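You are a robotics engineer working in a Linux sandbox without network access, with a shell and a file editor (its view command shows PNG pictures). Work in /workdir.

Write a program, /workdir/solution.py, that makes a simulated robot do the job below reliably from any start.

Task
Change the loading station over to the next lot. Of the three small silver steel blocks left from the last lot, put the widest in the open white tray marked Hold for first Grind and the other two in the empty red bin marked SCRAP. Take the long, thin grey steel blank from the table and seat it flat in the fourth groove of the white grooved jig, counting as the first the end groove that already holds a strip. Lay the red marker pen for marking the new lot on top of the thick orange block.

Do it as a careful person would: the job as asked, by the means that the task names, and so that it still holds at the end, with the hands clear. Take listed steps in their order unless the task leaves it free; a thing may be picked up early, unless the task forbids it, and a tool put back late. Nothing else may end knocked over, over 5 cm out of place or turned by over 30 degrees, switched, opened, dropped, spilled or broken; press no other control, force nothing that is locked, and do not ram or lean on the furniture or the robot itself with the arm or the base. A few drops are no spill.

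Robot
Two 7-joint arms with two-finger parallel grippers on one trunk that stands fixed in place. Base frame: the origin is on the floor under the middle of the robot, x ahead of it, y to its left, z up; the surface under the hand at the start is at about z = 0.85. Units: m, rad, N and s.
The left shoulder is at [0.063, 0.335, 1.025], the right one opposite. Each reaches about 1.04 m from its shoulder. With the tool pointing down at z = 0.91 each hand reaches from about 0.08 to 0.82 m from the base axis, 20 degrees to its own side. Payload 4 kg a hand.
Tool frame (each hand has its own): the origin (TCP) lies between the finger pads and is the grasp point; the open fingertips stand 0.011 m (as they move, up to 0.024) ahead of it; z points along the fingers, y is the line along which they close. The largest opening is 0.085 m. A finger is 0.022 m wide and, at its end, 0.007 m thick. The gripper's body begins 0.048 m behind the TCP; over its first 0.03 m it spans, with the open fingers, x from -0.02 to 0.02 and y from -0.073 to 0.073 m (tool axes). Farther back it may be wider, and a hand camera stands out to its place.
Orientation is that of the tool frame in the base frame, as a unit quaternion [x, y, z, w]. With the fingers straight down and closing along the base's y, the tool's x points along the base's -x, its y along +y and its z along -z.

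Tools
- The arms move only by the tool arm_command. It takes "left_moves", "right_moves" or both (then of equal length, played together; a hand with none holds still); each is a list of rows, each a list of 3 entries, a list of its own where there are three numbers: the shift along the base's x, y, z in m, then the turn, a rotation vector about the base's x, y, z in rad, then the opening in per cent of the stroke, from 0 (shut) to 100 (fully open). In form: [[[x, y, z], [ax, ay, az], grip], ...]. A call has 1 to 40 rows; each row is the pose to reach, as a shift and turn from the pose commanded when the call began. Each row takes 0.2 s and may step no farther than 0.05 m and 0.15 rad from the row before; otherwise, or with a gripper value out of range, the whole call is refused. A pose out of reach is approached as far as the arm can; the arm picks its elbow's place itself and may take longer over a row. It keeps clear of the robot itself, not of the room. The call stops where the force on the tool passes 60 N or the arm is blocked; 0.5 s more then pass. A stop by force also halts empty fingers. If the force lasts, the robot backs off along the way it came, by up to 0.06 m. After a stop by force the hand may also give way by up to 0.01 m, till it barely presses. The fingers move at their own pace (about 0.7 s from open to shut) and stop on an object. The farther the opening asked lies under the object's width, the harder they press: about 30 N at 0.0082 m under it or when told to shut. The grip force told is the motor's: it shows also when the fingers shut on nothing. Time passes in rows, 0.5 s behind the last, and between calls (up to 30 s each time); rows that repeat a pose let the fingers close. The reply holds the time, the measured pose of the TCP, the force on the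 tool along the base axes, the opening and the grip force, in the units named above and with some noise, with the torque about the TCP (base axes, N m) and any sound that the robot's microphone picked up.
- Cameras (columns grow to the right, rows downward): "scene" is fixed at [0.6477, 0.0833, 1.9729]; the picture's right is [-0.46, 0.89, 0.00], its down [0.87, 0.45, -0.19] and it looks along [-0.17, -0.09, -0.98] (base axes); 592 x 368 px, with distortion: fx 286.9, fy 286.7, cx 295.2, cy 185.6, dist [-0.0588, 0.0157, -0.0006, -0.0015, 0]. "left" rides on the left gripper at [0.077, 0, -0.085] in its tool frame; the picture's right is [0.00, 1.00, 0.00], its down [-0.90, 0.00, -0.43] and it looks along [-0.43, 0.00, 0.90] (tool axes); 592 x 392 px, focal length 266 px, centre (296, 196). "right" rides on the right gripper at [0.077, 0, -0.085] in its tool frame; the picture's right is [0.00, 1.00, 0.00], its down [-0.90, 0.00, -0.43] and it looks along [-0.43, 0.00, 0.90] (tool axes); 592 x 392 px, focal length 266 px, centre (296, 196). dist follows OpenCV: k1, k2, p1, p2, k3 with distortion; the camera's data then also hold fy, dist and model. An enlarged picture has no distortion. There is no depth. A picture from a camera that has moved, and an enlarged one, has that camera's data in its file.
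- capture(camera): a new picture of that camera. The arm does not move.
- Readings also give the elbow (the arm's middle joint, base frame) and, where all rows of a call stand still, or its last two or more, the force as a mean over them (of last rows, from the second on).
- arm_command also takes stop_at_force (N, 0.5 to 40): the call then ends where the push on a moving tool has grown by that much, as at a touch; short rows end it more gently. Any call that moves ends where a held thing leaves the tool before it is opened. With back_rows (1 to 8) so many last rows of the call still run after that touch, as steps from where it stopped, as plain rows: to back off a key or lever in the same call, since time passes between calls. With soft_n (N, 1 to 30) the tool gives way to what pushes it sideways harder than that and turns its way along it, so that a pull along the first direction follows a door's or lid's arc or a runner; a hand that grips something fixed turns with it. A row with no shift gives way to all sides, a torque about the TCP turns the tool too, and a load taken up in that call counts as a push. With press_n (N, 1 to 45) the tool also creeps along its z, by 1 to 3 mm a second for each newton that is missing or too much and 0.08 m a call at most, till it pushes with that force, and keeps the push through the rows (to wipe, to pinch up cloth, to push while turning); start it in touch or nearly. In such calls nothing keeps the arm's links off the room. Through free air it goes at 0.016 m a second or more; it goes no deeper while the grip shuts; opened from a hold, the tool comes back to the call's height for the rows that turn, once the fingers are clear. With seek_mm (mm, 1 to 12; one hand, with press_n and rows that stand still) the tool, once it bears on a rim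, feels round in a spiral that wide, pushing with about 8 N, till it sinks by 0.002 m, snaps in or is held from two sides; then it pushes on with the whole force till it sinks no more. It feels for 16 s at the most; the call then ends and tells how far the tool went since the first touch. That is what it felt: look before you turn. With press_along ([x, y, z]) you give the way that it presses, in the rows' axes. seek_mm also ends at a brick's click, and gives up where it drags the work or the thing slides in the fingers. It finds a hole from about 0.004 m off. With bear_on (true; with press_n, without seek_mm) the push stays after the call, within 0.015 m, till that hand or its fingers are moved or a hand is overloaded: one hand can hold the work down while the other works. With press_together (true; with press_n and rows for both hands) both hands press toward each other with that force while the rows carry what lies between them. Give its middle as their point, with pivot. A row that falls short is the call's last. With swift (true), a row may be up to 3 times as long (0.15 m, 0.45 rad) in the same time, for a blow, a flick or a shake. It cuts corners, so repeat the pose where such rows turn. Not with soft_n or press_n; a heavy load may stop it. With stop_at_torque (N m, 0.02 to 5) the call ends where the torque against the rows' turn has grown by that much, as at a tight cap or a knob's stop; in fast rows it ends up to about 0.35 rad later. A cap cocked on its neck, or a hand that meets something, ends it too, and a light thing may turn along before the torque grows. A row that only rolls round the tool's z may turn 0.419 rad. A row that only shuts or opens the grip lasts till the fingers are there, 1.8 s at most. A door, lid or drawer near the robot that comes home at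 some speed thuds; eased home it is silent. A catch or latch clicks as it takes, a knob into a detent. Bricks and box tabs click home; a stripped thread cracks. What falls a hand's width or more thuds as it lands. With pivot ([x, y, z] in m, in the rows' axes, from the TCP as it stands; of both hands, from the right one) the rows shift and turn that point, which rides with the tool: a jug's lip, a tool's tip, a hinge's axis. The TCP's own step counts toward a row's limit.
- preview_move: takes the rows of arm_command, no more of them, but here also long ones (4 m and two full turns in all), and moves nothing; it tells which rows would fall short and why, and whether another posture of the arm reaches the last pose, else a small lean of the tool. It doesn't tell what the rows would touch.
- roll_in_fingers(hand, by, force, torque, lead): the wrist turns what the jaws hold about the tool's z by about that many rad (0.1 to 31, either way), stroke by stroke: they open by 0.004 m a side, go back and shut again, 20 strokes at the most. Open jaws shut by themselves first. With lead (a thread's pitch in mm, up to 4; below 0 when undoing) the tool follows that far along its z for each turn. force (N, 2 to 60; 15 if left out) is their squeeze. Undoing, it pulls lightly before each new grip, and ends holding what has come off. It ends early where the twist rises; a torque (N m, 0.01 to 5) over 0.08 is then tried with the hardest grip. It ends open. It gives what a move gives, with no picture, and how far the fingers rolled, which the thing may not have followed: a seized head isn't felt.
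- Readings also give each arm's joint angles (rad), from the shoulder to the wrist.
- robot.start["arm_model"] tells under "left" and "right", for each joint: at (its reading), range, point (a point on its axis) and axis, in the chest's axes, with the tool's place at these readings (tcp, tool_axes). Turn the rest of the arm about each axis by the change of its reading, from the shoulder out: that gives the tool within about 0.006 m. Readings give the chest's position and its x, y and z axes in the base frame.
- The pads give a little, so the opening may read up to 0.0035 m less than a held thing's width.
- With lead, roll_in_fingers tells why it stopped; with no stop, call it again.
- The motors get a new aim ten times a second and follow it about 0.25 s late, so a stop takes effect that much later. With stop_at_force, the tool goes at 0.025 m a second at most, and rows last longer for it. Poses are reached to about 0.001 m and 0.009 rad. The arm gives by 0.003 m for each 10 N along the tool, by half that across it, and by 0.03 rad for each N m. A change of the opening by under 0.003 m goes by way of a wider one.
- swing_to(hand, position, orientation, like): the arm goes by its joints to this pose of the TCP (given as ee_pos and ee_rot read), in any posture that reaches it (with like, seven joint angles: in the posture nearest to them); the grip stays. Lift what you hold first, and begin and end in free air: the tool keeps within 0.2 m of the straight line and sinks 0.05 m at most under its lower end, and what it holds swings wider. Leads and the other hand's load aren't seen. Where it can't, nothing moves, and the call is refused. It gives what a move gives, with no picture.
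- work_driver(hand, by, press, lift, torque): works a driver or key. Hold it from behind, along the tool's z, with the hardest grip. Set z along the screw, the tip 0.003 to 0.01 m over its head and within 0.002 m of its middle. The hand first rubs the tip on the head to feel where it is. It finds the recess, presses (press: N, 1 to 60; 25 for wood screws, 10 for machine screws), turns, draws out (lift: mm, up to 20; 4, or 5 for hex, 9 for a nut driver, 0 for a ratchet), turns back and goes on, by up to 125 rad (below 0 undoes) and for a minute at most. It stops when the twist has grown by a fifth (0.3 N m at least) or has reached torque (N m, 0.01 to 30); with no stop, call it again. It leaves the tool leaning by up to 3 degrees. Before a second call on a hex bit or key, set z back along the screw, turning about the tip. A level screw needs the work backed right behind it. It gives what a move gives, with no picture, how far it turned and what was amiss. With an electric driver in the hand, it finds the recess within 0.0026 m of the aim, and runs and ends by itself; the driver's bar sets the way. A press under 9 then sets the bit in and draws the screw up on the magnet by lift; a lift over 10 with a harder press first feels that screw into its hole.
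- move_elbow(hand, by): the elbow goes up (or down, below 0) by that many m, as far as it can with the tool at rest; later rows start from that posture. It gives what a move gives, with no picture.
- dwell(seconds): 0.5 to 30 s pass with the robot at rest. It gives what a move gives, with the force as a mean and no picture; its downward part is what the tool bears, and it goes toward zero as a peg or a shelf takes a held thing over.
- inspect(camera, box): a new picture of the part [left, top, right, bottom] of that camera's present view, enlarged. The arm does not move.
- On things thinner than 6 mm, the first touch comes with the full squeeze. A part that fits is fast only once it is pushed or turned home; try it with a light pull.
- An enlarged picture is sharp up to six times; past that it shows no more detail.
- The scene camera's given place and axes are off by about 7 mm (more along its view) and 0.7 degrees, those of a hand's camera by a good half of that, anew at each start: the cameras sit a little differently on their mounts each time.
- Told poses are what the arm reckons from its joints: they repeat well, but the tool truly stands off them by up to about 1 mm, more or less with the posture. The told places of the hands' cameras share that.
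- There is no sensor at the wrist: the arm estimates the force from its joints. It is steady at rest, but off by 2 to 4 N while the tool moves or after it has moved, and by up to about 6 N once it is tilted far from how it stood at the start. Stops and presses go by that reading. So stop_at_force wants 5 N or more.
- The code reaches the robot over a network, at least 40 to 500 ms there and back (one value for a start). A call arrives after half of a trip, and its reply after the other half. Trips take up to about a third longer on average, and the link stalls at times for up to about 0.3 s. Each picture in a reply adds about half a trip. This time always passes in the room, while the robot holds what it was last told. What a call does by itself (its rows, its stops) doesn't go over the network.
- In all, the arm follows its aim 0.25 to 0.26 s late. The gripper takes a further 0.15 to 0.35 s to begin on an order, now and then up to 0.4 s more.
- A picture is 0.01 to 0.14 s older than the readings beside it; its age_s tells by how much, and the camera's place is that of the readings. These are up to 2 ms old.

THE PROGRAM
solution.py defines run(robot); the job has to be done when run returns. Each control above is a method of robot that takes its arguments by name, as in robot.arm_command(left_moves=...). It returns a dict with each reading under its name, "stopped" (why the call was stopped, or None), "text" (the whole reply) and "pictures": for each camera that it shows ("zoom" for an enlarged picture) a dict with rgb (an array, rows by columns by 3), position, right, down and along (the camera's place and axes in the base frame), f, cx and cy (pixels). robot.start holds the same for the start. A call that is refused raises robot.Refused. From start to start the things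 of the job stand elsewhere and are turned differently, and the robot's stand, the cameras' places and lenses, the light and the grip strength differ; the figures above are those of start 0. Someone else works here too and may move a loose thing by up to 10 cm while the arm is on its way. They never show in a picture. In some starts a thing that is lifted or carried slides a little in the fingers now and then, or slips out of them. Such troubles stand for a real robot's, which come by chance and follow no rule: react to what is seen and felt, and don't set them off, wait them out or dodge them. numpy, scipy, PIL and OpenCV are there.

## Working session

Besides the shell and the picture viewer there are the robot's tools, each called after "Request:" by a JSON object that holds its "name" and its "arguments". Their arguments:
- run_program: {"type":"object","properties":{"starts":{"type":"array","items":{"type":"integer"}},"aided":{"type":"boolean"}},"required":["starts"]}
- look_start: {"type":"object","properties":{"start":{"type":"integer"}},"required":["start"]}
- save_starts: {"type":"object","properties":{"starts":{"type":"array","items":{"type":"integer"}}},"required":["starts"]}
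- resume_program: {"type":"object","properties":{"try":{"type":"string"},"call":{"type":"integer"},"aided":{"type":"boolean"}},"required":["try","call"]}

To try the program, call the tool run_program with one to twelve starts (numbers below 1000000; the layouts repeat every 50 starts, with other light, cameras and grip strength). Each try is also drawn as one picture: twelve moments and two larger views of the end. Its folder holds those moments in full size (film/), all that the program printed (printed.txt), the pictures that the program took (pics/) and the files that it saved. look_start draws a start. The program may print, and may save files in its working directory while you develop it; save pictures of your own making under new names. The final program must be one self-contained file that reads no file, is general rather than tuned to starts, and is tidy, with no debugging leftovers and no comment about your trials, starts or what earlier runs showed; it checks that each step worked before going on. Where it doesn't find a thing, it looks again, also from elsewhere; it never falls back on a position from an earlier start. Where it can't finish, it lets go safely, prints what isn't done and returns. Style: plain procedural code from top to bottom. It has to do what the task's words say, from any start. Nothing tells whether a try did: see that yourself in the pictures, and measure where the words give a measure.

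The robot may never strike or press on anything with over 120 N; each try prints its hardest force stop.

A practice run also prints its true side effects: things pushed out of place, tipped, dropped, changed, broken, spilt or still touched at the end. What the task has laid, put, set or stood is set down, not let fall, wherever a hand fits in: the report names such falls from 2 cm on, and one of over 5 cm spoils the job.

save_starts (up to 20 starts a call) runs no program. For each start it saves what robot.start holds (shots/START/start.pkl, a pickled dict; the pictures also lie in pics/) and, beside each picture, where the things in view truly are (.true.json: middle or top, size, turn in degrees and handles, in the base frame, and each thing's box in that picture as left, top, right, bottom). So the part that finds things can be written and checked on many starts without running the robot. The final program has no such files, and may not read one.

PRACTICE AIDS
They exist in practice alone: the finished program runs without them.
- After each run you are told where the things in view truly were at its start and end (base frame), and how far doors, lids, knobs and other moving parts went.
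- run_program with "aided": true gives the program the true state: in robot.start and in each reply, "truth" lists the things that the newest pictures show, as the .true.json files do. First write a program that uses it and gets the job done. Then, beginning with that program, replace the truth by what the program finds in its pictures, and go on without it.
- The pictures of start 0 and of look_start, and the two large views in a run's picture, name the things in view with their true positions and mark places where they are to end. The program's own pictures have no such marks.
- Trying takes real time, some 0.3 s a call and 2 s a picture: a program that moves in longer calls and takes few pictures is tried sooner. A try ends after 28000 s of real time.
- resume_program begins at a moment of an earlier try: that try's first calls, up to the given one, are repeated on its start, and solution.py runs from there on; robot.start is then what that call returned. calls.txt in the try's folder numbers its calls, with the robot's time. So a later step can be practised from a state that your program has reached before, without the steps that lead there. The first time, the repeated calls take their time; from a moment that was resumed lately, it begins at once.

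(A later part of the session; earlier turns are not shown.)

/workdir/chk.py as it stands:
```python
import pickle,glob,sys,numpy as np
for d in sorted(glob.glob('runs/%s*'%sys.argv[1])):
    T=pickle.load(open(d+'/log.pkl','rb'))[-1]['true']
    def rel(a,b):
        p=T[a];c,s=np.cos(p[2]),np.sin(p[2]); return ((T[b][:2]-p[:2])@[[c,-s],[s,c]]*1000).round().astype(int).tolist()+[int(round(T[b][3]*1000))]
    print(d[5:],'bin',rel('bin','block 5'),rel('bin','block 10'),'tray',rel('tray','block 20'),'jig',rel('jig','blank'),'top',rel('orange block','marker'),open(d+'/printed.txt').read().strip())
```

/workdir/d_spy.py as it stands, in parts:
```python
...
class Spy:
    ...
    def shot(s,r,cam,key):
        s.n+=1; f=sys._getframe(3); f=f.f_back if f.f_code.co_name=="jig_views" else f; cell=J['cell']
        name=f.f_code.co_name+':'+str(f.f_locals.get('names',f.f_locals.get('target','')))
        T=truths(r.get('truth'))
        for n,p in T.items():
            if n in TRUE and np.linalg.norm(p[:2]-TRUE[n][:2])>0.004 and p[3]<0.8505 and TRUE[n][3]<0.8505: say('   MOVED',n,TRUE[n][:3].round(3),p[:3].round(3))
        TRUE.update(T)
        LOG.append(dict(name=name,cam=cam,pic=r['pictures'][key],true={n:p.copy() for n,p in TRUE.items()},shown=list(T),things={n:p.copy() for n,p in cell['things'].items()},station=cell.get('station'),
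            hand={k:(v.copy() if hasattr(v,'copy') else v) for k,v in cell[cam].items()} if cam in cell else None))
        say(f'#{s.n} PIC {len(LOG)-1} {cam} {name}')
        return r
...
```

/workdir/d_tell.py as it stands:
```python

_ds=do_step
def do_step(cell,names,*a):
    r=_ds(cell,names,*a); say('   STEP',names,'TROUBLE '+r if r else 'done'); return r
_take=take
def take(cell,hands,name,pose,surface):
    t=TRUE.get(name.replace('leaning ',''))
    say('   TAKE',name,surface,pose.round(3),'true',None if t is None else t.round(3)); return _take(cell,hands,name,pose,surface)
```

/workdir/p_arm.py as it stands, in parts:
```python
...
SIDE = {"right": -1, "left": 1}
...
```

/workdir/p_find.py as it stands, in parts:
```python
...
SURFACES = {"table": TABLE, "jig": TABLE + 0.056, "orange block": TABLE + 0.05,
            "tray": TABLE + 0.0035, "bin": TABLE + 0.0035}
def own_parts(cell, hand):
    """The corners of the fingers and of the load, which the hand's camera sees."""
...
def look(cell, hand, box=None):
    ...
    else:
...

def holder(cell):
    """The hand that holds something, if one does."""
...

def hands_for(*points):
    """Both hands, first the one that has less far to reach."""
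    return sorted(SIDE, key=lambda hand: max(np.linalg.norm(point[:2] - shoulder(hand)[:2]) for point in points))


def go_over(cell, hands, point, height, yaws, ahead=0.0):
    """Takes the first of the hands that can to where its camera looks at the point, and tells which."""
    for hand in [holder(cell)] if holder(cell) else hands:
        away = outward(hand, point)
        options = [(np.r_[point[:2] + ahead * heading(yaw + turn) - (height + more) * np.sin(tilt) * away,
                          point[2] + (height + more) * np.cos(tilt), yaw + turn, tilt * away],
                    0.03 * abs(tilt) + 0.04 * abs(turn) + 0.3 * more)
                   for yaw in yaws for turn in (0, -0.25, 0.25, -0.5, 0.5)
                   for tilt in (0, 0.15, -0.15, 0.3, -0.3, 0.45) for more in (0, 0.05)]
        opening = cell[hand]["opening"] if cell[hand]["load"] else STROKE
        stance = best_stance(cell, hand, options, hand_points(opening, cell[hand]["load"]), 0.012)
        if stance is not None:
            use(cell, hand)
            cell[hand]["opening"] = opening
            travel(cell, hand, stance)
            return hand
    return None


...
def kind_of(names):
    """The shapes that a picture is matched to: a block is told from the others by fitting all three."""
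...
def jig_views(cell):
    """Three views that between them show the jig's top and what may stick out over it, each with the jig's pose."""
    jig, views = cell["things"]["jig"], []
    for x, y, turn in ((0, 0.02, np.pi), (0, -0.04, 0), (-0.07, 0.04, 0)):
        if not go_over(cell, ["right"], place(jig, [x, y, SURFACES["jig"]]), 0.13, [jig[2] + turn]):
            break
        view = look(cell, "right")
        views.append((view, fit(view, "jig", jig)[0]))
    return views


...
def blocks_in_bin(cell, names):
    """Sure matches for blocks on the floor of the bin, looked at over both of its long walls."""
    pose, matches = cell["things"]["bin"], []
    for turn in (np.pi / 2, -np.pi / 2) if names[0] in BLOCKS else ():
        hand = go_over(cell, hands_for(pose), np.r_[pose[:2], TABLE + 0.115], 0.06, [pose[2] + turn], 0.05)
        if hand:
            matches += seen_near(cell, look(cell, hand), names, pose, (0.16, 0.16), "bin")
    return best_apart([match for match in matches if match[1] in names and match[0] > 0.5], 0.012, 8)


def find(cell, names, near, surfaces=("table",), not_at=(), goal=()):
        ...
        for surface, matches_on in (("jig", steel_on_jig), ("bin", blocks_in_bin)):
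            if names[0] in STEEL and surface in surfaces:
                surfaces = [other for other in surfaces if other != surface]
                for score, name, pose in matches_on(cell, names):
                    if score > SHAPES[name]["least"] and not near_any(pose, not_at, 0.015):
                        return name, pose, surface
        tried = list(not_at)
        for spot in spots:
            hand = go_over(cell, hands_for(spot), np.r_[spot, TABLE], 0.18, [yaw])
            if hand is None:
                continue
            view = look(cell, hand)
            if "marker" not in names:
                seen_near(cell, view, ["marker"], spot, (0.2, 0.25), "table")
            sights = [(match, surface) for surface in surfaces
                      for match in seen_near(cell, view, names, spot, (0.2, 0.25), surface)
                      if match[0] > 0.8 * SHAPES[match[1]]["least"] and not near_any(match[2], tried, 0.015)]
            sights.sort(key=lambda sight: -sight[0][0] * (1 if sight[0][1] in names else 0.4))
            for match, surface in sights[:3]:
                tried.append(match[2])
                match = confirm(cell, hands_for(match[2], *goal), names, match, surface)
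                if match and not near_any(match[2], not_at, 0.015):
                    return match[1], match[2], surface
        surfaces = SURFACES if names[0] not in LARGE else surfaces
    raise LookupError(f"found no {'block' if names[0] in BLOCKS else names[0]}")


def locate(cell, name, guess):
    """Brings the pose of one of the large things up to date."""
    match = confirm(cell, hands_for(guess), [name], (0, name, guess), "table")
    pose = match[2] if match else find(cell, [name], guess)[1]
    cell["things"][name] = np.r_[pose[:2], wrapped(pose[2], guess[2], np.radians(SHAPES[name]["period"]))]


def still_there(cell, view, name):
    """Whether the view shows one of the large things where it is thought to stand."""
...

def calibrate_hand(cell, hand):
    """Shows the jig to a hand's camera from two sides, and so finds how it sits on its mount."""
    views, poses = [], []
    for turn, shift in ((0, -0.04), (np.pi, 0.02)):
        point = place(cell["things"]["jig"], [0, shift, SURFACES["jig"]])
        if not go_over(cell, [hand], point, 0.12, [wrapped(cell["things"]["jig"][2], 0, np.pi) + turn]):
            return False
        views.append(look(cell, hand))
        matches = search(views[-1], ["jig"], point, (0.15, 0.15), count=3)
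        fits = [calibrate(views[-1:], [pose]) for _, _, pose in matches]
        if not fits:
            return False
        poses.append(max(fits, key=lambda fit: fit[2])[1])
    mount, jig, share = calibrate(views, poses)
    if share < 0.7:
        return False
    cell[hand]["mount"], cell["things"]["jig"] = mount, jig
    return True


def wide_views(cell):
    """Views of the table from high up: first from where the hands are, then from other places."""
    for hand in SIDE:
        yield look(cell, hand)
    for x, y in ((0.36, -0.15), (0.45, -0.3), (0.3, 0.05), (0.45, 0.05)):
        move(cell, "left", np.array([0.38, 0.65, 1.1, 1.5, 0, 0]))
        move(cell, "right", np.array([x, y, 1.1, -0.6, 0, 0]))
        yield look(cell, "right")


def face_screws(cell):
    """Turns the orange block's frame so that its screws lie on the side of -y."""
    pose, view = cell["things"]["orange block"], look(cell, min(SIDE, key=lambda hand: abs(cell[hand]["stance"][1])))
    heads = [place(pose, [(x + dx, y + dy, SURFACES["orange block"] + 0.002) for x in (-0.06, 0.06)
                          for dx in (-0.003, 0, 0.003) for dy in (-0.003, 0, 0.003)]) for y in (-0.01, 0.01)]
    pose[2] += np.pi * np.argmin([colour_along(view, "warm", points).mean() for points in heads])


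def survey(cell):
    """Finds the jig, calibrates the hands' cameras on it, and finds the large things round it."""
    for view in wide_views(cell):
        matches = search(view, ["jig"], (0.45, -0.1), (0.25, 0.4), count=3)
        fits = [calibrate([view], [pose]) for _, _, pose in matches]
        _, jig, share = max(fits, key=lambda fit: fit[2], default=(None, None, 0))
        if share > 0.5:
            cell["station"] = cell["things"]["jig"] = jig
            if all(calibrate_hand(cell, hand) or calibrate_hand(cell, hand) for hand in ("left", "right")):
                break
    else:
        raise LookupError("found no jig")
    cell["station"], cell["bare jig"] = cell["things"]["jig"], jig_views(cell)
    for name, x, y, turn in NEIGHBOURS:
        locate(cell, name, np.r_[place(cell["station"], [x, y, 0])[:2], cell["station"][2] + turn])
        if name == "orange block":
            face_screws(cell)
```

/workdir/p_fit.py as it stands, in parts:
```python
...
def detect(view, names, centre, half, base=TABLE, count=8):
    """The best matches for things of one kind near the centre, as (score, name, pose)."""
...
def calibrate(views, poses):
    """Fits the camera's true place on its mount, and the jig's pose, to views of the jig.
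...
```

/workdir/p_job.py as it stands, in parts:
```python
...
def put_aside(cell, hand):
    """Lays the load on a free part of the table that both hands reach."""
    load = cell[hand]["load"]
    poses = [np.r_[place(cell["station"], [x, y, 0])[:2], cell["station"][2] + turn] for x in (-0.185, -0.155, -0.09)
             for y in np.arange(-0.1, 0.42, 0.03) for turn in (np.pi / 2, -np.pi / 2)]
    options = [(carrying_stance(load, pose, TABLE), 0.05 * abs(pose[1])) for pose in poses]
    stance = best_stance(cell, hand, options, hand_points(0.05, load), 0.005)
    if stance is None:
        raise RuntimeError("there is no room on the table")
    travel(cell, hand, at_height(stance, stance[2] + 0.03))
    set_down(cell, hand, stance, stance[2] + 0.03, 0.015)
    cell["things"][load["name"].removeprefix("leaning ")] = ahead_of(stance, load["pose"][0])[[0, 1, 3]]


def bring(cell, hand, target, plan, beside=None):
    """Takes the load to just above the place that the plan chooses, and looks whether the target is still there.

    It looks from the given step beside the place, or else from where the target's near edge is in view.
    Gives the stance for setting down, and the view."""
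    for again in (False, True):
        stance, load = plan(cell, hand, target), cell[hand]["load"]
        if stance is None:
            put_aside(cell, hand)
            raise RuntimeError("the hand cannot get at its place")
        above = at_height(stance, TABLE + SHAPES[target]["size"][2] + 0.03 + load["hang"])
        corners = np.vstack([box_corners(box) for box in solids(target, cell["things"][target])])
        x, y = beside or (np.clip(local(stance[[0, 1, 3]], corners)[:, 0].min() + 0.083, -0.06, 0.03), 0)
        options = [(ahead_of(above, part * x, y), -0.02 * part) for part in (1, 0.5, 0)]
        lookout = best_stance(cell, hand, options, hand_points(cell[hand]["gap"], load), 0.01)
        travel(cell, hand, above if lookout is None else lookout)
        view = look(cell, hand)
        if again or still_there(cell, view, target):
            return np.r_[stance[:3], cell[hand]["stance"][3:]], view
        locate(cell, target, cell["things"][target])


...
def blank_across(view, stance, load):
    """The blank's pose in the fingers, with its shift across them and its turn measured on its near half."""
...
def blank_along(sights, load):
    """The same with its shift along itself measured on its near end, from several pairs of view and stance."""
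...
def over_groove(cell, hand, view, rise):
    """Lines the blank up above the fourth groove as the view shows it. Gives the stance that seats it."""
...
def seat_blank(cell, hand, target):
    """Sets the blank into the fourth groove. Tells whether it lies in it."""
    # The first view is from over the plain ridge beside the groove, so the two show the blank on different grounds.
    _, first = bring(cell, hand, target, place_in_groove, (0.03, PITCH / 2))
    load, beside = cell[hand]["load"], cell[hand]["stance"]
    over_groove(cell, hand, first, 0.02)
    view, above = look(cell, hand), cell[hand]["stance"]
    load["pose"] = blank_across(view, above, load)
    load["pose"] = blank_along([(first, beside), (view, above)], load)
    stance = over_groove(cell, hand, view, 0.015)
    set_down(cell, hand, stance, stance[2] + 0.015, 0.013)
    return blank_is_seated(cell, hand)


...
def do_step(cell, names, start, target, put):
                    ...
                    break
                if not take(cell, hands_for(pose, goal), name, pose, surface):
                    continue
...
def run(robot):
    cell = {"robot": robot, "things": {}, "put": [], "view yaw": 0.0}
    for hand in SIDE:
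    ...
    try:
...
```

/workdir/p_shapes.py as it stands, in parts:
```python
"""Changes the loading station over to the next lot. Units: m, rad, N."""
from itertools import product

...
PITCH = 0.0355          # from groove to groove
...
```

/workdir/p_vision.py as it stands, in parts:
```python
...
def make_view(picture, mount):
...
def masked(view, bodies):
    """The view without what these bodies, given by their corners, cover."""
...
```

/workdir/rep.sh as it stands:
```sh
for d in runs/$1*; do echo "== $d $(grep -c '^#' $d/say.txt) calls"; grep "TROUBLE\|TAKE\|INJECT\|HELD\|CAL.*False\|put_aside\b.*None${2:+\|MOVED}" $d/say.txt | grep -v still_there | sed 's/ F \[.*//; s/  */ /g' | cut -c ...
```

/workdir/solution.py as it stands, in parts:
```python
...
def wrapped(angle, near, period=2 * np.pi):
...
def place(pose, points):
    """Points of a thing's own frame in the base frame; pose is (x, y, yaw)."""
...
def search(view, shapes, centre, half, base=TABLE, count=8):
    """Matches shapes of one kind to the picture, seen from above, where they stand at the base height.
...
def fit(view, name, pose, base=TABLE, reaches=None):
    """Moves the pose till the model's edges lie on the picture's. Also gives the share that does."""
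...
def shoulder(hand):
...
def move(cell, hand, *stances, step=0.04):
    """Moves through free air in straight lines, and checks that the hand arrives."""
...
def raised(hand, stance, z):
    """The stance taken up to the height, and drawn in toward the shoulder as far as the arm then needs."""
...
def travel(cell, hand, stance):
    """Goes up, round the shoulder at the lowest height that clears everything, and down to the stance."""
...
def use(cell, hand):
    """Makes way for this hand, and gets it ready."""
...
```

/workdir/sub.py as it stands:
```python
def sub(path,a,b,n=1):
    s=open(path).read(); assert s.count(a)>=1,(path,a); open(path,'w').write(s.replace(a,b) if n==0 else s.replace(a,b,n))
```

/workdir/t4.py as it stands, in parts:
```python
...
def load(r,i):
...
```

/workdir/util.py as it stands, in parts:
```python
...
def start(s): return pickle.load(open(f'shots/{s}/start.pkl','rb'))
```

```bash
cd /workdir && cat p_shapes.py p_vision.py p_fit.py p_arm.py p_find.py p_job.py > plain.py && cat > t_gain.py <<'E'
import pickle,glob,sys,numpy as np
from plain import *
def gained(l,g):
    p=dict(l['pic']); p['rgb']=np.clip(p['rgb']*g,0,255).astype(np.uint8)
    cell={l['cam']:l['hand']}
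    return masked(make_view(p,l['hand']['mount']),own_parts(cell,l['cam']))
for d in sys.argv[1:]:
    L=pickle.load(open(glob.glob('runs/'+d+'/log.pkl')[0],'rb'))
    lev={}
    for h in SIDE:
        ls=[l for l in L if l['name'].startswith('calibrate') and l['cam']==h][-2:]
        lev[h]=np.mean([np.median(l['pic']['rgb'][40:240,150:440].mean(2)) for l in ls])
    print(d,lev)
    for T in (0,225,240,255,275):
        out=[]
        for h in SIDE:
            ls=[l for l in L if l['name'].startswith('calibrate') and l['cam']==h][-2:]
            g=T/lev[h] if T else 1
            vs=[gained(l,g) for l in ls]; jig=ls[0]['things']['jig']
            out.append('%s cal %.2f clip %.2f'%(h[0],calibrate(vs,[jig,jig])[2],np.mean([(v['rgb'].min(2)>248).mean() for v in vs])))
        for l in L:
            if l['name'].startswith('look_closely'):
                names=eval(l['name'].split(':')[1]); g=T/lev[l['cam']] if T else 1
                v=gained(l,g); st=l['hand']['stance']
                n=min([n for n in names if n in l['true']],key=lambda n:np.linalg.norm(l['true'][n][:2]-st[:2])); t=l['true'][n]
                if t[3]>0.853: continue
                m=[m for m in detect(v,kind_of(names),t,(0.03,0.03)) if np.linalg.norm(m[2][:2]-t[:2])<0.006 and m[1]==n]
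                out.append('%s %.2f'%(n[:3]+n[-2:],m[0][0] if m else 0))
        print('  ',T,' '.join(out),flush=True)
E
(python t_gain.py 052_start1033 052_start1030 051_start1022 > g1.txt & python t_gain.py 052_start1026 052_start1028 051_start1016 > g2.txt; wait); cat g1.txt g2.txt
```

```text
052_start1033 {'right': np.float64(172.16666666666669), 'left': np.float64(166.16666666666669)}
   0 r cal 0.97 clip 0.00 l cal 0.97 clip 0.00 binin 0.96 orack 0.98 traay 0.77 blo20 0.86 blo10 0.78 blo 5 0.70 blank 0.83 marer 0.96
   225 r cal 0.97 clip 0.05 l cal 0.97 clip 0.03 binin 0.97 orack 0.99 traay 0.77 blo20 0.86 blo10 0.67 blo 5 0.72 blank 0.83 marer 0.96
   240 r cal 0.96 clip 0.14 l cal 0.92 clip 0.14 binin 0.97 orack 0.99 traay 0.81 blo20 0.85 blo10 0.61 blo 5 0.72 blank 0.83 marer 0.96
   255 r cal 0.92 clip 0.26 l cal 0.75 clip 0.22 binin 0.97 orack 1.00 traay 0.70 blo20 0.85 blo10 0.62 blo 5 0.72 blank 0.83 marer 0.96
   275 r cal 0.81 clip 0.32 l cal 0.57 clip 0.31 binin 0.97 orack 1.00 traay 0.55 blo20 0.86 blo10 0.48 blo 5 0.76 blank 0.83 marer 0.95
052_start1030 {'right': np.float64(196.5), 'left': np.float64(187.5)}
   0 r cal 0.96 clip 0.00 l cal 0.98 clip 0.00 binin 0.69 binin 0.88 orack 0.90 orack 0.89 traay 0.89 blo20 0.87 blo 5 0.58 blo10 0.87 blo 5 0.75 blank 0.79 marer 0.83 marer 0.87
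   225 r cal 0.96 clip 0.05 l cal 0.98 clip 0.02 binin 0.69 binin 0.88 orack 0.91 orack 0.88 traay 0.89 blo20 0.87 blo 5 0.58 blo10 0.87 blo 5 0.74 blank 0.79 marer 0.83 marer 0.87
   240 r cal 0.96 clip 0.17 l cal 0.98 clip 0.11 binin 0.69 binin 0.88 orack 0.90 orack 0.86 traay 0.88 blo20 0.87 blo 5 0.59 blo10 0.86 blo 5 0.75 blank 0.79 marer 0.83 marer 0.87
   255 r cal 0.92 clip 0.25 l cal 0.96 clip 0.20 binin 0.69 binin 0.88 orack 0.90 orack 0.85 traay 0.81 blo20 0.86 blo 5 0.60 blo10 0.84 blo 5 0.72 blank 0.79 marer 0.83 marer 0.87
   275 r cal 0.78 clip 0.34 l cal 0.84 clip 0.31 binin 0.69 binin 0.89 orack 0.85 orack 0.80 traay 0.64 blo20 0.85 blo 5 0.64 blo10 0.82 blo 5 0.64 blank 0.79 marer 0.84 marer 0.87
051_start1022 {'right': np.float64(227.83333333333334), 'left': np.float64(207.66666666666666)}
   0 r cal 0.96 clip 0.03 l cal 0.99 clip 0.00 binin 0.97 orack 0.90 traay 0.91 blo20 0.90 traay 0.93 blo20 0.93 traay 0.89 blo10 0.66 blo 5 0.69 blank 0.77 jigig 0.99 marer 0.97
   225 r cal 0.96 clip 0.02 l cal 0.99 clip 0.07 binin 0.97 orack 0.90 traay 0.91 blo20 0.90 traay 0.94 blo20 0.93 traay 0.88 blo10 0.67 blo 5 0.69 blank 0.77 jigig 0.99 marer 0.97
   240 r cal 0.96 clip 0.13 l cal 0.97 clip 0.16 binin 0.97 orack 0.89 traay 0.93 blo20 0.89 traay 0.91 blo20 0.92 traay 0.83 blo10 0.67 blo 5 0.60 blank 0.78 jigig 0.99 marer 0.97
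   255 r cal 0.95 clip 0.25 l cal 0.94 clip 0.22 binin 0.97 orack 0.85 traay 0.91 blo20 0.87 traay 0.85 blo20 0.92 traay 0.75 blo10 0.66 blo 5 0.42 blank 0.78 jigig 0.98 marer 0.97
   275 r cal 0.87 clip 0.34 l cal 0.33 clip 0.28 binin 0.97 orack 0.80 traay 0.84 blo20 0.84 traay 0.76 blo20 0.91 traay 0.63 blo10 0.66 blo 5 0.00 blank 0.79 jigig 0.96 marer 0.95
052_start1026 {'right': np.float64(206.66666666666666), 'left': np.float64(221.16666666666666)}
   0 r cal 0.97 clip 0.02 l cal 0.98 clip 0.02 binin 0.94 orack 0.88 traay 0.00 traay 0.73 blo20 0.88 traay 0.69 traay 0.76 traay 0.72 blo10 0.74 blo 5 0.59 blank 0.75 marer 0.94
   225 r cal 0.97 clip 0.09 l cal 0.98 clip 0.02 binin 0.94 orack 0.88 traay 0.00 traay 0.73 blo20 0.88 traay 0.69 traay 0.76 traay 0.72 blo10 0.74 blo 5 0.59 blank 0.75 marer 0.94
   240 r cal 0.90 clip 0.20 l cal 0.98 clip 0.14 binin 0.94 orack 0.89 traay 0.00 traay 0.73 blo20 0.88 traay 0.69 traay 0.75 traay 0.74 blo10 0.74 blo 5 0.58 blank 0.63 marer 0.94
   255 r cal 0.80 clip 0.28 l cal 0.96 clip 0.26 binin 0.94 orack 0.88 traay 0.00 traay 0.74 blo20 0.87 traay 0.69 traay 0.73 traay 0.74 blo10 0.74 blo 5 0.59 blank 0.27 marer 0.94
   275 r cal 0.67 clip 0.38 l cal 0.81 clip 0.33 binin 0.94 orack 0.89 traay 0.00 traay 0.69 blo20 0.86 traay 0.67 traay 0.67 traay 0.68 blo10 0.73 blo 5 0.57 blank 0.04 marer 0.94
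052_start1028 {'right': np.float64(178.83333333333331), 'left': np.float64(200.83333333333331)}
   0 r cal 0.97 clip 0.00 l cal 0.95 clip 0.00 binin 0.86 binin 0.90 orack 0.96 traay 0.85 traay 0.72 blo20 0.74 traay 0.68 traay 0.66 blo10 0.82 blo 5 0.61 blank 0.74 marer 0.94
   225 r cal 0.97 clip 0.01 l cal 0.95 clip 0.01 binin 0.86 binin 0.90 orack 0.96 traay 0.82 traay 0.71 blo20 0.74 traay 0.68 traay 0.66 blo10 0.83 blo 5 0.61 blank 0.74 marer 0.95
   240 r cal 0.97 clip 0.10 l cal 0.95 clip 0.11 binin 0.86 binin 0.90 orack 0.96 traay 0.77 traay 0.70 blo20 0.74 traay 0.66 traay 0.65 blo10 0.82 blo 5 0.61 blank 0.74 marer 0.95
   255 r cal 0.97 clip 0.25 l cal 0.95 clip 0.21 binin 0.86 binin 0.90 orack 0.96 traay 0.60 traay 0.62 blo20 0.74 traay 0.62 traay 0.64 blo10 0.78 blo 5 0.62 blank 0.74 marer 0.95
   275 r cal 0.89 clip 0.33 l cal 0.90 clip 0.28 binin 0.87 binin 0.91 orack 0.95 traay 0.45 traay 0.53 blo20 0.74 traay 0.55 traay 0.60 blo10 0.74 blo 5 0.62 blank 0.74 marer 0.95
051_start1016 {'right': np.float64(164.83333333333331), 'left': np.float64(176.16666666666669)}
   0 r cal 0.99 clip 0.00 l cal 0.98 clip 0.00 binin 0.98 orack 0.99 traay 0.90 traay 0.93 blo20 0.87 blo 5 0.83 blo10 0.85 blank 0.85 marer 0.96
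   225 r cal 0.99 clip 0.07 l cal 0.98 clip 0.01 binin 0.99 orack 0.99 traay 0.91 traay 0.93 blo20 0.88 blo 5 0.73 blo10 0.79 blank 0.85 marer 0.96
   240 r cal 0.99 clip 0.18 l cal 0.98 clip 0.09 binin 0.99 orack 0.99 traay 0.86 traay 0.93 blo20 0.88 blo 5 0.66 blo10 0.78 blank 0.85 marer 0.96
   255 r cal 0.92 clip 0.26 l cal 0.96 clip 0.19 binin 0.99 orack 0.99 traay 0.80 traay 0.93 blo20 0.88 blo 5 0.73 blo10 0.76 blank 0.82 marer 0.96
   275 r cal 0.84 clip 0.34 l cal 0.79 clip 0.28 binin 0.99 orack 0.98 traay 0.65 traay 0.89 blo20 0.88 blo 5 0.74 blo10 0.74 blank 0.81 marer 0.96
```

```bash
cd /workdir && mkdir -p old/v12 && cp p_*.py old/v12/ && python - <<'E'
from sub import sub
sub('p_find.py','''def hands_for(*points):
    """Both hands, first the one that has less far to reach."""
    return sorted(SIDE, key=lambda hand: max(np.linalg.norm(point[:2] - shoulder(hand)[:2]) for point in points))
''','''def hands_for(cell, *points):
    """Both hands, first the one that has less far to reach; where both reach well, one that sees goes first."""
    far = {hand: max(np.linalg.norm(point[:2] - shoulder(hand)[:2]) for point in points) for hand in SIDE}
    return sorted(SIDE, key=lambda hand: far[hand] if hand in cell["seeing"] else max(far[hand], 0.7))
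''')
sub('p_find.py','''    for hand in [holder(cell)] if holder(cell) else hands:
''','''    for hand in [holder(cell)] if holder(cell) in cell["seeing"] else [h for h in hands if h in cell["seeing"]]:
''')
sub('p_find.py','for tilt in (0, 0.15, -0.15, 0.3, -0.3, 0.45) for more','for tilt in (0, 0.15, -0.15, 0.3, -0.3, 0.45, 0.6, 0.75) for more')
sub('p_find.py','''    jig, views = cell["things"]["jig"], []
    for x, y, turn in ((0, 0.02, np.pi), (0, -0.04, 0), (-0.07, 0.04, 0)):
        if not go_over(cell, ["right"], place(jig, [x, y, SURFACES["jig"]]), 0.13, [jig[2] + turn]):
            break
        view = look(cell, "right")
''','''    jig, hand, views = cell["things"]["jig"], cell["seeing"][0], []
    for x, y, turn in ((0, 0.02, np.pi), (0, -0.04, 0), (-0.07, 0.04, 0)):
        if not go_over(cell, [hand], place(jig, [x, y, SURFACES["jig"]]), 0.13, [jig[2] + turn]):
            break
        view = look(cell, hand)
''')
s=open('p_find.py').read()
for a in ('hands_for(pose)','hands_for(spot)','hands_for(match[2], *goal)','hands_for(guess)'):
    assert a in s; s=s.replace(a,a.replace('hands_for(','hands_for(cell, '))
i=s.index('def calibrate_hand'); j=s.index('def face_screws')
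s=s[:i]+'''def calibrate_hand(cell, hand):
    """Shows the jig to a hand's camera from two sides, and so finds how it sits on its mount.

    Gives the share of the jig's edges that the camera shows."""
    views, poses = [], []
    for turn, shift in ((0, -0.04), (np.pi, 0.02)):
        point = place(cell["things"]["jig"], [0, shift, SURFACES["jig"]])
        if not go_over(cell, [hand], point, 0.12, [wrapped(cell["things"]["jig"][2], 0, np.pi) + turn]):
            return 0
        views.append(look(cell, hand))
        matches = search(views[-1], ["jig"], point, (0.15, 0.15), count=3)
        fits = [calibrate(views[-1:], [pose]) for _, _, pose in matches]
        if not fits:
            return 0
        poses.append(max(fits, key=lambda fit: fit[2])[1])
    mount, jig, share = calibrate(views, poses)
    if share < 0.7:
        return 0
    cell[hand]["mount"], cell["things"]["jig"] = mount, jig
    return share


def calibrate_hands(cell):
    """Calibrates both cameras. One that shows much less than the other, as a dazzled one does, is not relied on."""
    shares = dict.fromkeys(SIDE, 0)
    for hand in ("left", "right") * 2:
        if shares[hand] < 0.85:
            shares[hand] = calibrate_hand(cell, hand) or shares[hand]
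    cell["seeing"] = [hand for hand in SIDE if shares[hand] > max(shares.values()) - 0.15]
    return any(shares.values())


def wide_views(cell):
    """Views of the table from high up: first from where the hands are, then from other places."""
    for hand in SIDE:
        yield look(cell, hand)
    for spot, (hand, other) in product(((0.36, -0.15), (0.45, -0.3), (0.3, 0.05), (0.45, 0.05)), permutations(SIDE)):
        move(cell, other, np.array([0.38, SIDE[other] * 0.65, 1.1, SIDE[other] * 1.5, 0, 0]))
        move(cell, hand, raised(hand, np.array([*spot, 1.1, SIDE[hand] * 0.6, 0, 0]), 1.1))
        yield look(cell, hand)


'''+s[j:]
a='''            if all(calibrate_hand(cell, hand) or calibrate_hand(cell, hand) for hand in ("left", "right")):
'''
assert a in s
s=s.replace(a,'''            if calibrate_hands(cell):
''')
open('p_find.py','w').write(s)
sub('p_shapes.py','from itertools import product','from itertools import permutations, product')
sub('p_job.py','hands_for(pose, goal)','hands_for(cell, pose, goal)')
sub('p_job.py','''"put": [], "view yaw": 0.0}''','''"put": [], "seeing": list(SIDE), "view yaw": 0.0}''')
sub('p_job.py','''        raise RuntimeError("there is no room on the table")
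''','''        raise RuntimeError("there is no room on the table")
    use(cell, hand)
''')
sub('p_job.py','''        travel(cell, hand, above if lookout is None else lookout)
        view = look(cell, hand)
        if again or still_there(cell, view, target):
''','''        use(cell, hand)
        travel(cell, hand, above if lookout is None else lookout)
        view = look(cell, hand)
        if again or hand not in cell["seeing"] or still_there(cell, view, target):
''')
sub('p_job.py','''    _, first = bring(cell, hand, target, place_in_groove, (0.03, PITCH / 2))
    load, beside = cell[hand]["load"], cell[hand]["stance"]
    over_groove(cell, hand, first, 0.02)
    view, above = look(cell, hand), cell[hand]["stance"]
    load["pose"] = blank_across(view, above, load)
    load["pose"] = blank_along([(first, beside), (view, above)], load)
    stance = over_groove(cell, hand, view, 0.015)
''','''    stance, first = bring(cell, hand, target, place_in_groove, (0.03, PITCH / 2))
    if hand in cell["seeing"]:
        load, beside = cell[hand]["load"], cell[hand]["stance"]
        over_groove(cell, hand, first, 0.02)
        view, above = look(cell, hand), cell[hand]["stance"]
        load["pose"] = blank_across(view, above, load)
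        load["pose"] = blank_along([(first, beside), (view, above)], load)
        stance = over_groove(cell, hand, view, 0.015)
''')
E
cat > d_glare.py <<'E'

_shot=Spy.shot
def shot(s,r,cam,key):
    blind=BLIND(s.start)
    if cam==blind and np.quantile(s.start['pictures'][cam]['rgb'].mean(2),.6)<245:
        g=300/np.quantile(s.start['pictures'][cam]['rgb'].mean(2),.6)
        r['pictures'][key]['rgb']=np.clip(r['pictures'][key]['rgb']*g,0,255).astype(np.uint8)
    return _shot(s,r,cam,key)
Spy.shot=shot
E
sed -i 's/f=sys._getframe(3); f=f.f_back if f.f_code.co_name=="jig_views" else f;/f=sys._getframe(3); f=f.f_back if f.f_code.co_name=="look" else f; f=f.f_back if f.f_code.co_name=="jig_views" else f;/' d_spy.py
./build.sh dev && cat d_tell.py d_glare.py >> solution.py && echo "BLIND=lambda start:'left'" >> solution.py; awk 'length>120' p_*.py; grep -n "hands_for" p_*.py
```

```text
p_find.py:55:def hands_for(cell, *points):
p_find.py:210:        hand = go_over(cell, hands_for(cell, pose), np.r_[pose[:2], TABLE + 0.115], 0.06, [pose[2] + turn], 0.05)
p_find.py:229:            hand = go_over(cell, hands_for(cell, spot), np.r_[spot, TABLE], 0.18, [yaw])
p_find.py:241:                match = confirm(cell, hands_for(cell, match[2], *goal), names, match, surface)
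p_find.py:250:    match = confirm(cell, hands_for(cell, guess), [name], (0, name, guess), "table")
p_job.py:431:                if not take(cell, hands_for(cell, pose, goal), name, pose, surface):
```

Request:
{"name": "run_program", "arguments": {"starts": [1034,1027,1031,1035], "aided": true}}

```text
start 1034: the program ran to its end; ended at 354 s after 145 calls; force stops 0; side effects: none; picture: runs/054_start1034/film.png
truly, at the start (base frame, m): gauge block middle [0.343, -0.144, 0.854], turned 139.0 degrees; scrap bin middle [0.66, -0.211, 0.907], turned 0.0 degrees; gauge block middle [0.268, -0.204, 0.854], turned -32.0 degrees; gauge block middle [0.581, 0.262, 0.854], turned 44.0 degrees; parts tray middle [0.766, 0.293, 0.876], turned 97.0 degrees; steel blank middle [0.293, 0.02, 0.851], turned -79.0 degrees; fourth jig groove top [0.486, -0.136, 0.9], turned -90.0 degrees; marker pen middle [0.48, 0.208, 0.859], turned -155.0 degrees; stop block middle [0.509, 0.041, 0.875], turned -90.0 degrees; loading jig middle [0.486, -0.156, 0.878], turned -90.0 degrees; ground strip middle [0.486, -0.03, 0.902], turned 0.0 degrees; plastic guide middle [0.42, -0.443, 0.86], turned -91.0 degrees; plastic spacer middle [0.407, -0.461, 0.86], turned -91.0 degrees
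truly, at the end (base frame, m): gauge block middle [0.69, -0.17, 0.858], turned 180.0 degrees; scrap bin middle [0.699, -0.187, 0.907], turned 0.0 degrees; gauge block middle [0.698, -0.209, 0.858], turned -12.0 degrees; gauge block middle [0.747, 0.29, 0.858], turned 7.0 degrees; parts tray middle [0.766, 0.293, 0.876], turned 97.0 degrees; steel blank middle [0.485, -0.136, 0.902], turned 0.0 degrees; fourth jig groove top [0.486, -0.136, 0.9], turned -90.0 degrees; marker pen middle [0.509, 0.05, 0.909], turned -180.0 degrees; stop block middle [0.509, 0.041, 0.875], turned -90.0 degrees; acrylic frame middle [0.418, -0.612, 0.854], turned -92.0 degrees; microfibre cloth middle [0.441, 0.619, 0.853], its own corners [[0.267, 0.78, 0.853], [0.282, 0.456, 0.854], [0.605, 0.465, 0.853], [0.59, 0.788, 0.855]], 100% lying open; plastic guide middle [0.42, -0.545, 0.86], turned -92.0 degrees; plastic spacer middle [0.416, -0.492, 0.86], turned -91.0 degrees; plastic spacer middle [0.406, -0.484, 0.862], turned -95.0 degrees; plastic spacer middle [0.407, -0.484, 0.86], turned -91.0 degrees; plastic spacer middle [0.415, -0.477, 0.86], turned -91.0 degrees
truly, parts that move: line two start button slides from 0 (shut) to 4 (open) mm: -0 at the start, -0 to -0 on the way, -0 at the end

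start 1027: the program ran to its end; ended at 344 s after 141 calls; force stops 0; side effects: none; picture: runs/054_start1027/film.png
truly, at the start (base frame, m): gauge block middle [0.361, -0.264, 0.854], turned 24.0 degrees; scrap bin middle [0.71, -0.311, 0.907], turned 0.0 degrees; gauge block middle [0.375, -0.347, 0.854], turned 137.0 degrees; gauge block middle [0.645, 0.144, 0.854], turned 173.0 degrees; parts tray middle [0.824, 0.182, 0.876], turned -90.0 degrees; steel blank middle [0.497, 0.154, 0.851], turned -45.0 degrees; fourth jig groove top [0.536, -0.236, 0.9], turned -90.0 degrees; marker pen middle [0.341, 0.086, 0.859], turned 116.0 degrees; stop block middle [0.592, 0.026, 0.875], turned -91.0 degrees; ground strip middle [0.536, -0.13, 0.902], turned 0.0 degrees; loading jig middle [0.536, -0.256, 0.878], turned -90.0 degrees
truly, at the end (base frame, m): scrap bin middle [0.71, -0.311, 0.907], turned 0.0 degrees; gauge block middle [0.71, -0.313, 0.858], turned 0.0 degrees; gauge block middle [0.826, 0.181, 0.858], turned 180.0 degrees; parts tray middle [0.824, 0.182, 0.876], turned -90.0 degrees; steel blank middle [0.538, -0.236, 0.902], turned 180.0 degrees; fourth jig groove top [0.536, -0.236, 0.9], turned -90.0 degrees; marker pen middle [0.586, 0.035, 0.909], turned 178.0 degrees; stop block middle [0.592, 0.026, 0.875], turned -91.0 degrees; plastic guide middle [0.47, -0.645, 0.86], turned -92.0 degrees; plastic spacer middle [0.456, -0.584, 0.862], turned -95.0 degrees; plastic spacer middle [0.457, -0.584, 0.86], turned -91.0 degrees; plastic spacer middle [0.466, -0.592, 0.86], turned -91.0 degrees; plastic spacer middle [0.465, -0.577, 0.86], turned -91.0 degrees; plastic spacer middle [0.46, -0.569, 0.86], turned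 -91.0 degrees; acrylic frame middle [0.468, -0.712, 0.854], turned -92.0 degrees; plastic spacer middle [0.468, -0.569, 0.862], turned -95.0 degrees
truly, parts that move: line two start button slides from 0 (shut) to 4 (open) mm: -0 at the start, -0 to -0 on the way, -0 at the end; line two direction switch turns from -45 (shut) to 45 (open) degrees: 0 at the start, 0 to 0 on the way, 0 at the end

start 1031: the program ran to its end; ended at 415 s after 148 calls; force stops 0; side effects: none; picture: runs/054_start1031/film.png
truly, at the start (base frame, m): gauge block middle [0.284, -0.179, 0.854], turned -78.0 degrees; scrap bin middle [0.61, -0.261, 0.907], turned 0.0 degrees; gauge block middle [0.275, -0.345, 0.854], turned -159.0 degrees; gauge block middle [0.524, 0.153, 0.854], turned 157.0 degrees; parts tray middle [0.747, 0.26, 0.876], turned 91.0 degrees; steel blank middle [0.209, -0.037, 0.851], turned 92.0 degrees; fourth jig groove top [0.436, -0.186, 0.9], turned -90.0 degrees; marker pen middle [0.34, 0.122, 0.859], turned -180.0 degrees; stop block middle [0.429, 0.039, 0.875], turned -88.0 degrees; ground strip middle [0.436, -0.079, 0.902], turned 0.0 degrees; loading jig middle [0.436, -0.205, 0.878], turned -90.0 degrees
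truly, at the end (base frame, m): gauge block middle [0.605, -0.2, 0.858], turned 0.0 degrees; scrap bin middle [0.61, -0.261, 0.907], turned 0.0 degrees; gauge block middle [0.608, -0.301, 0.858], turned 180.0 degrees; gauge block middle [0.71, 0.26, 0.858], turned -179.0 degrees; parts tray middle [0.747, 0.26, 0.876], turned 91.0 degrees; steel blank middle [0.436, -0.185, 0.902], turned 180.0 degrees; fourth jig groove top [0.436, -0.186, 0.9], turned -90.0 degrees; marker pen middle [0.429, 0.05, 0.909], turned -178.0 degrees; stop block middle [0.429, 0.039, 0.875], turned -88.0 degrees; acrylic frame middle [0.368, -0.662, 0.854], turned -92.0 degrees; plastic guide middle [0.37, -0.595, 0.86], turned -92.0 degrees; microfibre cloth middle [0.391, 0.569, 0.853], its own corners [[0.217, 0.73, 0.853], [0.232, 0.406, 0.854], [0.555, 0.415, 0.853], [0.54, 0.738, 0.855]], 100% lying open; plastic spacer middle [0.366, -0.542, 0.86], turned -91.0 degrees; plastic spacer middle [0.356, -0.534, 0.862], turned -94.0 degrees; plastic spacer middle [0.357, -0.534, 0.86], turned -91.0 degrees; plastic spacer middle [0.365, -0.527, 0.86], turned -91.0 degrees
truly, parts that move: line two start button slides from 0 (shut) to 4 (open) mm: -0 at the start, -0 to -0 on the way, -0 at the end

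start 1035: the program ran to its end; ended at 369 s after 141 calls; force stops 0; side effects: none; picture: runs/054_start1035/film.png
truly, at the start (base frame, m): gauge block middle [0.41, -0.2, 0.854], turned 55.0 degrees; scrap bin middle [0.71, -0.261, 0.907], turned 0.0 degrees; gauge block middle [0.391, -0.333, 0.854], turned 121.0 degrees; gauge block middle [0.609, 0.161, 0.854], turned 32.0 degrees; parts tray middle [0.788, 0.224, 0.876], turned -121.0 degrees; steel blank middle [0.314, -0.022, 0.851], turned 98.0 degrees; fourth jig groove top [0.536, -0.186, 0.9], turned -90.0 degrees; marker pen middle [0.531, 0.145, 0.859], turned 67.0 degrees; stop block middle [0.559, -0.009, 0.875], turned -90.0 degrees; ground strip middle [0.536, -0.08, 0.902], turned 0.0 degrees; loading jig middle [0.536, -0.206, 0.878], turned -90.0 degrees
truly, at the end (base frame, m): scrap bin middle [0.71, -0.261, 0.907], turned 0.0 degrees; gauge block middle [0.706, -0.303, 0.858], turned 0.0 degrees; gauge block middle [0.789, 0.22, 0.858], turned -30.0 degrees; parts tray middle [0.788, 0.224, 0.876], turned -121.0 degrees; steel blank middle [0.537, -0.186, 0.902], turned 180.0 degrees; fourth jig groove top [0.536, -0.186, 0.9], turned -90.0 degrees; marker pen middle [0.559, -0.002, 0.909], turned 0.0 degrees; stop block middle [0.559, -0.009, 0.875], turned -90.0 degrees; acrylic frame middle [0.468, -0.662, 0.854], turned -92.0 degrees; plastic guide middle [0.47, -0.595, 0.86], turned -92.0 degrees; plastic spacer middle [0.456, -0.534, 0.862], turned -95.0 degrees; plastic spacer middle [0.466, -0.542, 0.86], turned -91.0 degrees; plastic spacer middle [0.457, -0.534, 0.86], turned -91.0 degrees; microfibre cloth middle [0.491, 0.569, 0.853], its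 own corners [[0.317, 0.73, 0.853], [0.332, 0.406, 0.854], [0.655, 0.415, 0.853], [0.64, 0.738, 0.855]], 100% lying open; plastic spacer middle [0.465, -0.527, 0.86], turned -91.0 degrees; plastic spacer middle [0.46, -0.519, 0.86], turned -91.0 degrees
truly, parts that move: line two start button slides from 0 (shut) to 4 (open) mm: -0 at the start, -0 to -0 on the way, -0 at the end; line two direction switch turns from -45 (shut) to 45 (open) degrees: 0 at the start, 0 to 0 on the way, 0 at the end
```

```bash
cd /workdir && python chk.py 054; ./rep.sh 054 1 | grep -v "TAKE.*table\|HELD"; grep -h "CAL\|seen \['tray\|seen \['bin\|still_there" runs/054_start1034/say.txt runs/054_start1027/say.txt | cut -c1-150; grep -n "scrap\|bin" runs/054_start1034/say.txt | cut -c1-140 | head -20
```

```text
054_start1027 bin [-42, 0, 854] [-2, 0, 854] tray [1, 2, 854] jig [2, 0, 901] top [-6, 9, 900] 
054_start1031 bin [61, 5, 854] [-40, 2, 854] tray [1, 37, 854] jig [0, 1, 901] top [0, 11, 900] 
054_start1034 bin [17, 9, 854] [-22, 1, 854] tray [-1, 19, 854] jig [-1, 0, 901] top [0, 9, 900] 
054_start1035 bin [-1, -13, 854] [-42, 4, 854] tray [3, 3, 854] jig [1, 0, 901] top [0, 7, 900] 
== runs/054_start1027 140 calls
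== runs/054_start1031 147 calls
== runs/054_start1034 144 calls
 MOVED bin [ 0.66 -0.211 1.571] [ 0.699 -0.187 1.571]
== runs/054_start1035 140 calls
   CAL left 0 [0. 0. 0. 0. 0. 0.] err 2.2,1.6mm 0.1deg
   CAL right 0.985691573926868 [-2.4 -1.6  1.7 -1.8 -1.9 -0.4] err 0.2,-1.3mm 0.1deg
   CAL left 0 [0. 0. 0. 0. 0. 0.] err 0.2,-1.3mm 0.1deg
   seen ['bin'] on table 0.7s: 0.95 bin [0.66, -0.213, 1.572] err -2.0,-0.2mm 0.1deg | 0.54 bin [0.66, -0.116, 4.716] err 94.9,-0.0mm 0.2deg | 0.53 bi
   seen ['tray'] on table 0.5s: 0.92 tray [0.766, 0.292, 1.689] err -1.3,0.6mm -0.2deg | 0.55 tray [0.803, 0.34, 0.119] err 41.9,-42.1mm 89.8deg | 0.4
   seen ['tray'] on table 0.3s: 0.27 tray [0.788, 0.335, 1.719] err 38.6,-27.0mm 1.5deg | 0.22 tray [0.796, 0.269, 1.656] err -27.2,-26.9mm -2.1deg | 
   TROUBLE RESULT still_there False
   seen ['tray'] on table 0.6s: 0.94 tray [0.766, 0.291, 1.689] err -1.5,0.5mm -0.2deg | 0.58 tray [0.803, 0.339, 0.119] err 41.5,-42.2mm 89.8deg | 0.
   seen ['bin'] on table 0.6s: 0.78 bin [0.696, -0.19, 1.572] err -2.6,3.4mm 0.1deg | 0.61 bin [0.741, -0.137, 4.7] err 50.4,-41.6mm -0.7deg | 0.45 bi
   TROUBLE RESULT still_there False
   seen ['bin'] on table 0.6s: 0.85 bin [0.699, -0.189, 1.578] err -1.9,0.3mm 0.4deg | 0.67 bin [0.698, -0.135, 4.716] err 51.7,0.8mm 0.2deg | 0.43 bi
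   seen ['bin'] on table 0.8s: 0.94 bin [0.699, -0.189, 1.57] err -2.1,-0.2mm -0.1deg | 0.56 bin [0.699, -0.067, 4.72] err 120.3,0.0mm 0.4deg | 0.52 b
   seen ['bin'] on table 0.6s: 0.76 bin [0.702, -0.19, 7.878] err -2.9,-2.6mm 1.4deg | 0.67 bin [0.7, -0.14, 4.793] err 47.3,-0.6mm 4.6deg | 0.36 bin 
   RESULT still_there True
   seen ['bin'] on table 0.6s: 0.72 bin [0.701, -0.19, 7.867] err -3.1,-2.0mm 0.8deg | 0.48 bin [0.808, -0.094, 6.28] err 93.0,-109.1mm 89.8deg | 0.31
   RESULT still_there True
   seen ['bin'] on table 0.6s: 0.69 bin [0.7, -0.19, 1.584] err -2.6,-0.9mm 0.8deg | 0.44 bin [0.808, -0.098, 6.28] err 88.9,-108.8mm 89.8deg | 0.43 b
   RESULT still_there True
   RESULT still_there True
   RESULT still_there True
   CAL left 0 [0. 0. 0. 0. 0. 0.] err 4.1,5.6mm 0.0deg
   CAL right 0.9660493827160493 [-4.6 -4.5 -7.7  0.5 -9.5 -3.9] err -0.3,-0.9mm 0.0deg
   CAL left 0 [0. 0. 0. 0. 0. 0.] err -0.3,-0.9mm 0.0deg
   seen ['bin'] on table 0.5s: 0.93 bin [0.71, -0.313, 1.57] err -1.8,0.2mm -0.0deg | 0.52 bin [0.71, -0.207, 4.715] err 103.6,0.2mm 0.1deg | 0.52 bin
   seen ['tray'] on table 0.5s: 0.74 tray [0.825, 0.181, 1.57] err 1.2,1.3mm -0.0deg | 0.58 tray [0.866, 0.225, -0.0] err -43.3,42.3mm 90.0deg | 0.50 
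   seen ['tray'] on table 0.4s: 0.44 tray [0.849, 0.218, 1.565] err -36.2,24.8mm -0.3deg | 0.43 tray [0.825, 0.154, 1.566] err 27.9,0.7mm -0.3deg | 0.
   TROUBLE RESULT still_there False
   seen ['tray'] on table 0.5s: 0.85 tray [0.825, 0.181, 1.571] err 1.2,0.8mm -0.0deg | 0.49 tray [0.782, 0.225, 0.0] err -42.8,-42.0mm -90.0deg | 0.4
   seen ['bin'] on table 0.8s: 0.95 bin [0.709, -0.314, 1.577] err -2.6,0.5mm 0.4deg | 0.49 bin [0.609, -0.404, 3.138] err -92.7,100.8mm 89.8deg | 0.4
   RESULT still_there True
   seen ['bin'] on table 0.7s: 0.73 bin [0.708, -0.314, 7.853] err -3.4,1.9mm -0.1deg | 0.43 bin [0.709, -0.414, 1.589] err -102.9,0.6mm 1.1deg | 0.41
   RESULT still_there True
   seen ['bin'] on table 0.7s: 0.95 bin [0.709, -0.313, 7.855] err -2.2,0.7mm 0.1deg | 0.81 bin [0.709, -0.259, 4.713] err 51.6,0.7mm 0.0deg | 0.52 bi
   RESULT still_there True
   seen ['bin'] on table 0.6s: 0.83 bin [0.709, -0.314, 7.852] err -2.7,0.9mm -0.1deg | 0.56 bin [0.709, -0.26, 4.714] err 51.2,0.7mm 0.1deg | 0.49 bi
   RESULT still_there True
   RESULT still_there True
   RESULT still_there True
28:#25 PIC 13 right look_closely:['bin']
29:   seen ['bin'] on table 0.7s: 0.95 bin [0.66, -0.213, 1.572] err -2.0,-0.2mm 0.1deg | 0.54 bin [0.66, -0.116, 4.716] err 94.9,-0.0mm 0.2
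53:   MOVED bin [ 0.66  -0.211  1.571] [ 0.699 -0.187  1.571]
88:#67 PIC 25 right bring:bin
89:   seen ['bin'] on table 0.6s: 0.78 bin [0.696, -0.19, 1.572] err -2.6,3.4mm 0.1deg | 0.61 bin [0.741, -0.137, 4.7] err 50.4,-41.6mm -0.7
92:#69 PIC 26 right look_closely:['bin']
93:   seen ['bin'] on table 0.6s: 0.85 bin [0.699, -0.189, 1.578] err -1.9,0.3mm 0.4deg | 0.67 bin [0.698, -0.135, 4.716] err 51.7,0.8mm 0.2
95:#71 PIC 27 right look_closely:['bin']
96:   seen ['bin'] on table 0.8s: 0.94 bin [0.699, -0.189, 1.57] err -2.1,-0.2mm -0.1deg | 0.56 bin [0.699, -0.067, 4.72] err 120.3,0.0mm 0.
98:#73 PIC 28 right bring:bin
105:#80 PIC 29 right put_in:bin
106:   seen ['bin'] on table 0.6s: 0.76 bin [0.702, -0.19, 7.878] err -2.9,-2.6mm 1.4deg | 0.67 bin [0.7, -0.14, 4.793] err 47.3,-0.6mm 4.6d
125:#92 PIC 32 right bring:bin
126:   seen ['bin'] on table 0.6s: 0.72 bin [0.701, -0.19, 7.867] err -3.1,-2.0mm 0.8deg | 0.48 bin [0.808, -0.094, 6.28] err 93.0,-109.1mm 
134:#99 PIC 33 right put_in:bin
135:   seen ['bin'] on table 0.6s: 0.69 bin [0.7, -0.19, 1.584] err -2.6,-0.9mm 0.8deg | 0.44 bin [0.808, -0.098, 6.28] err 88.9,-108.8mm 89
```

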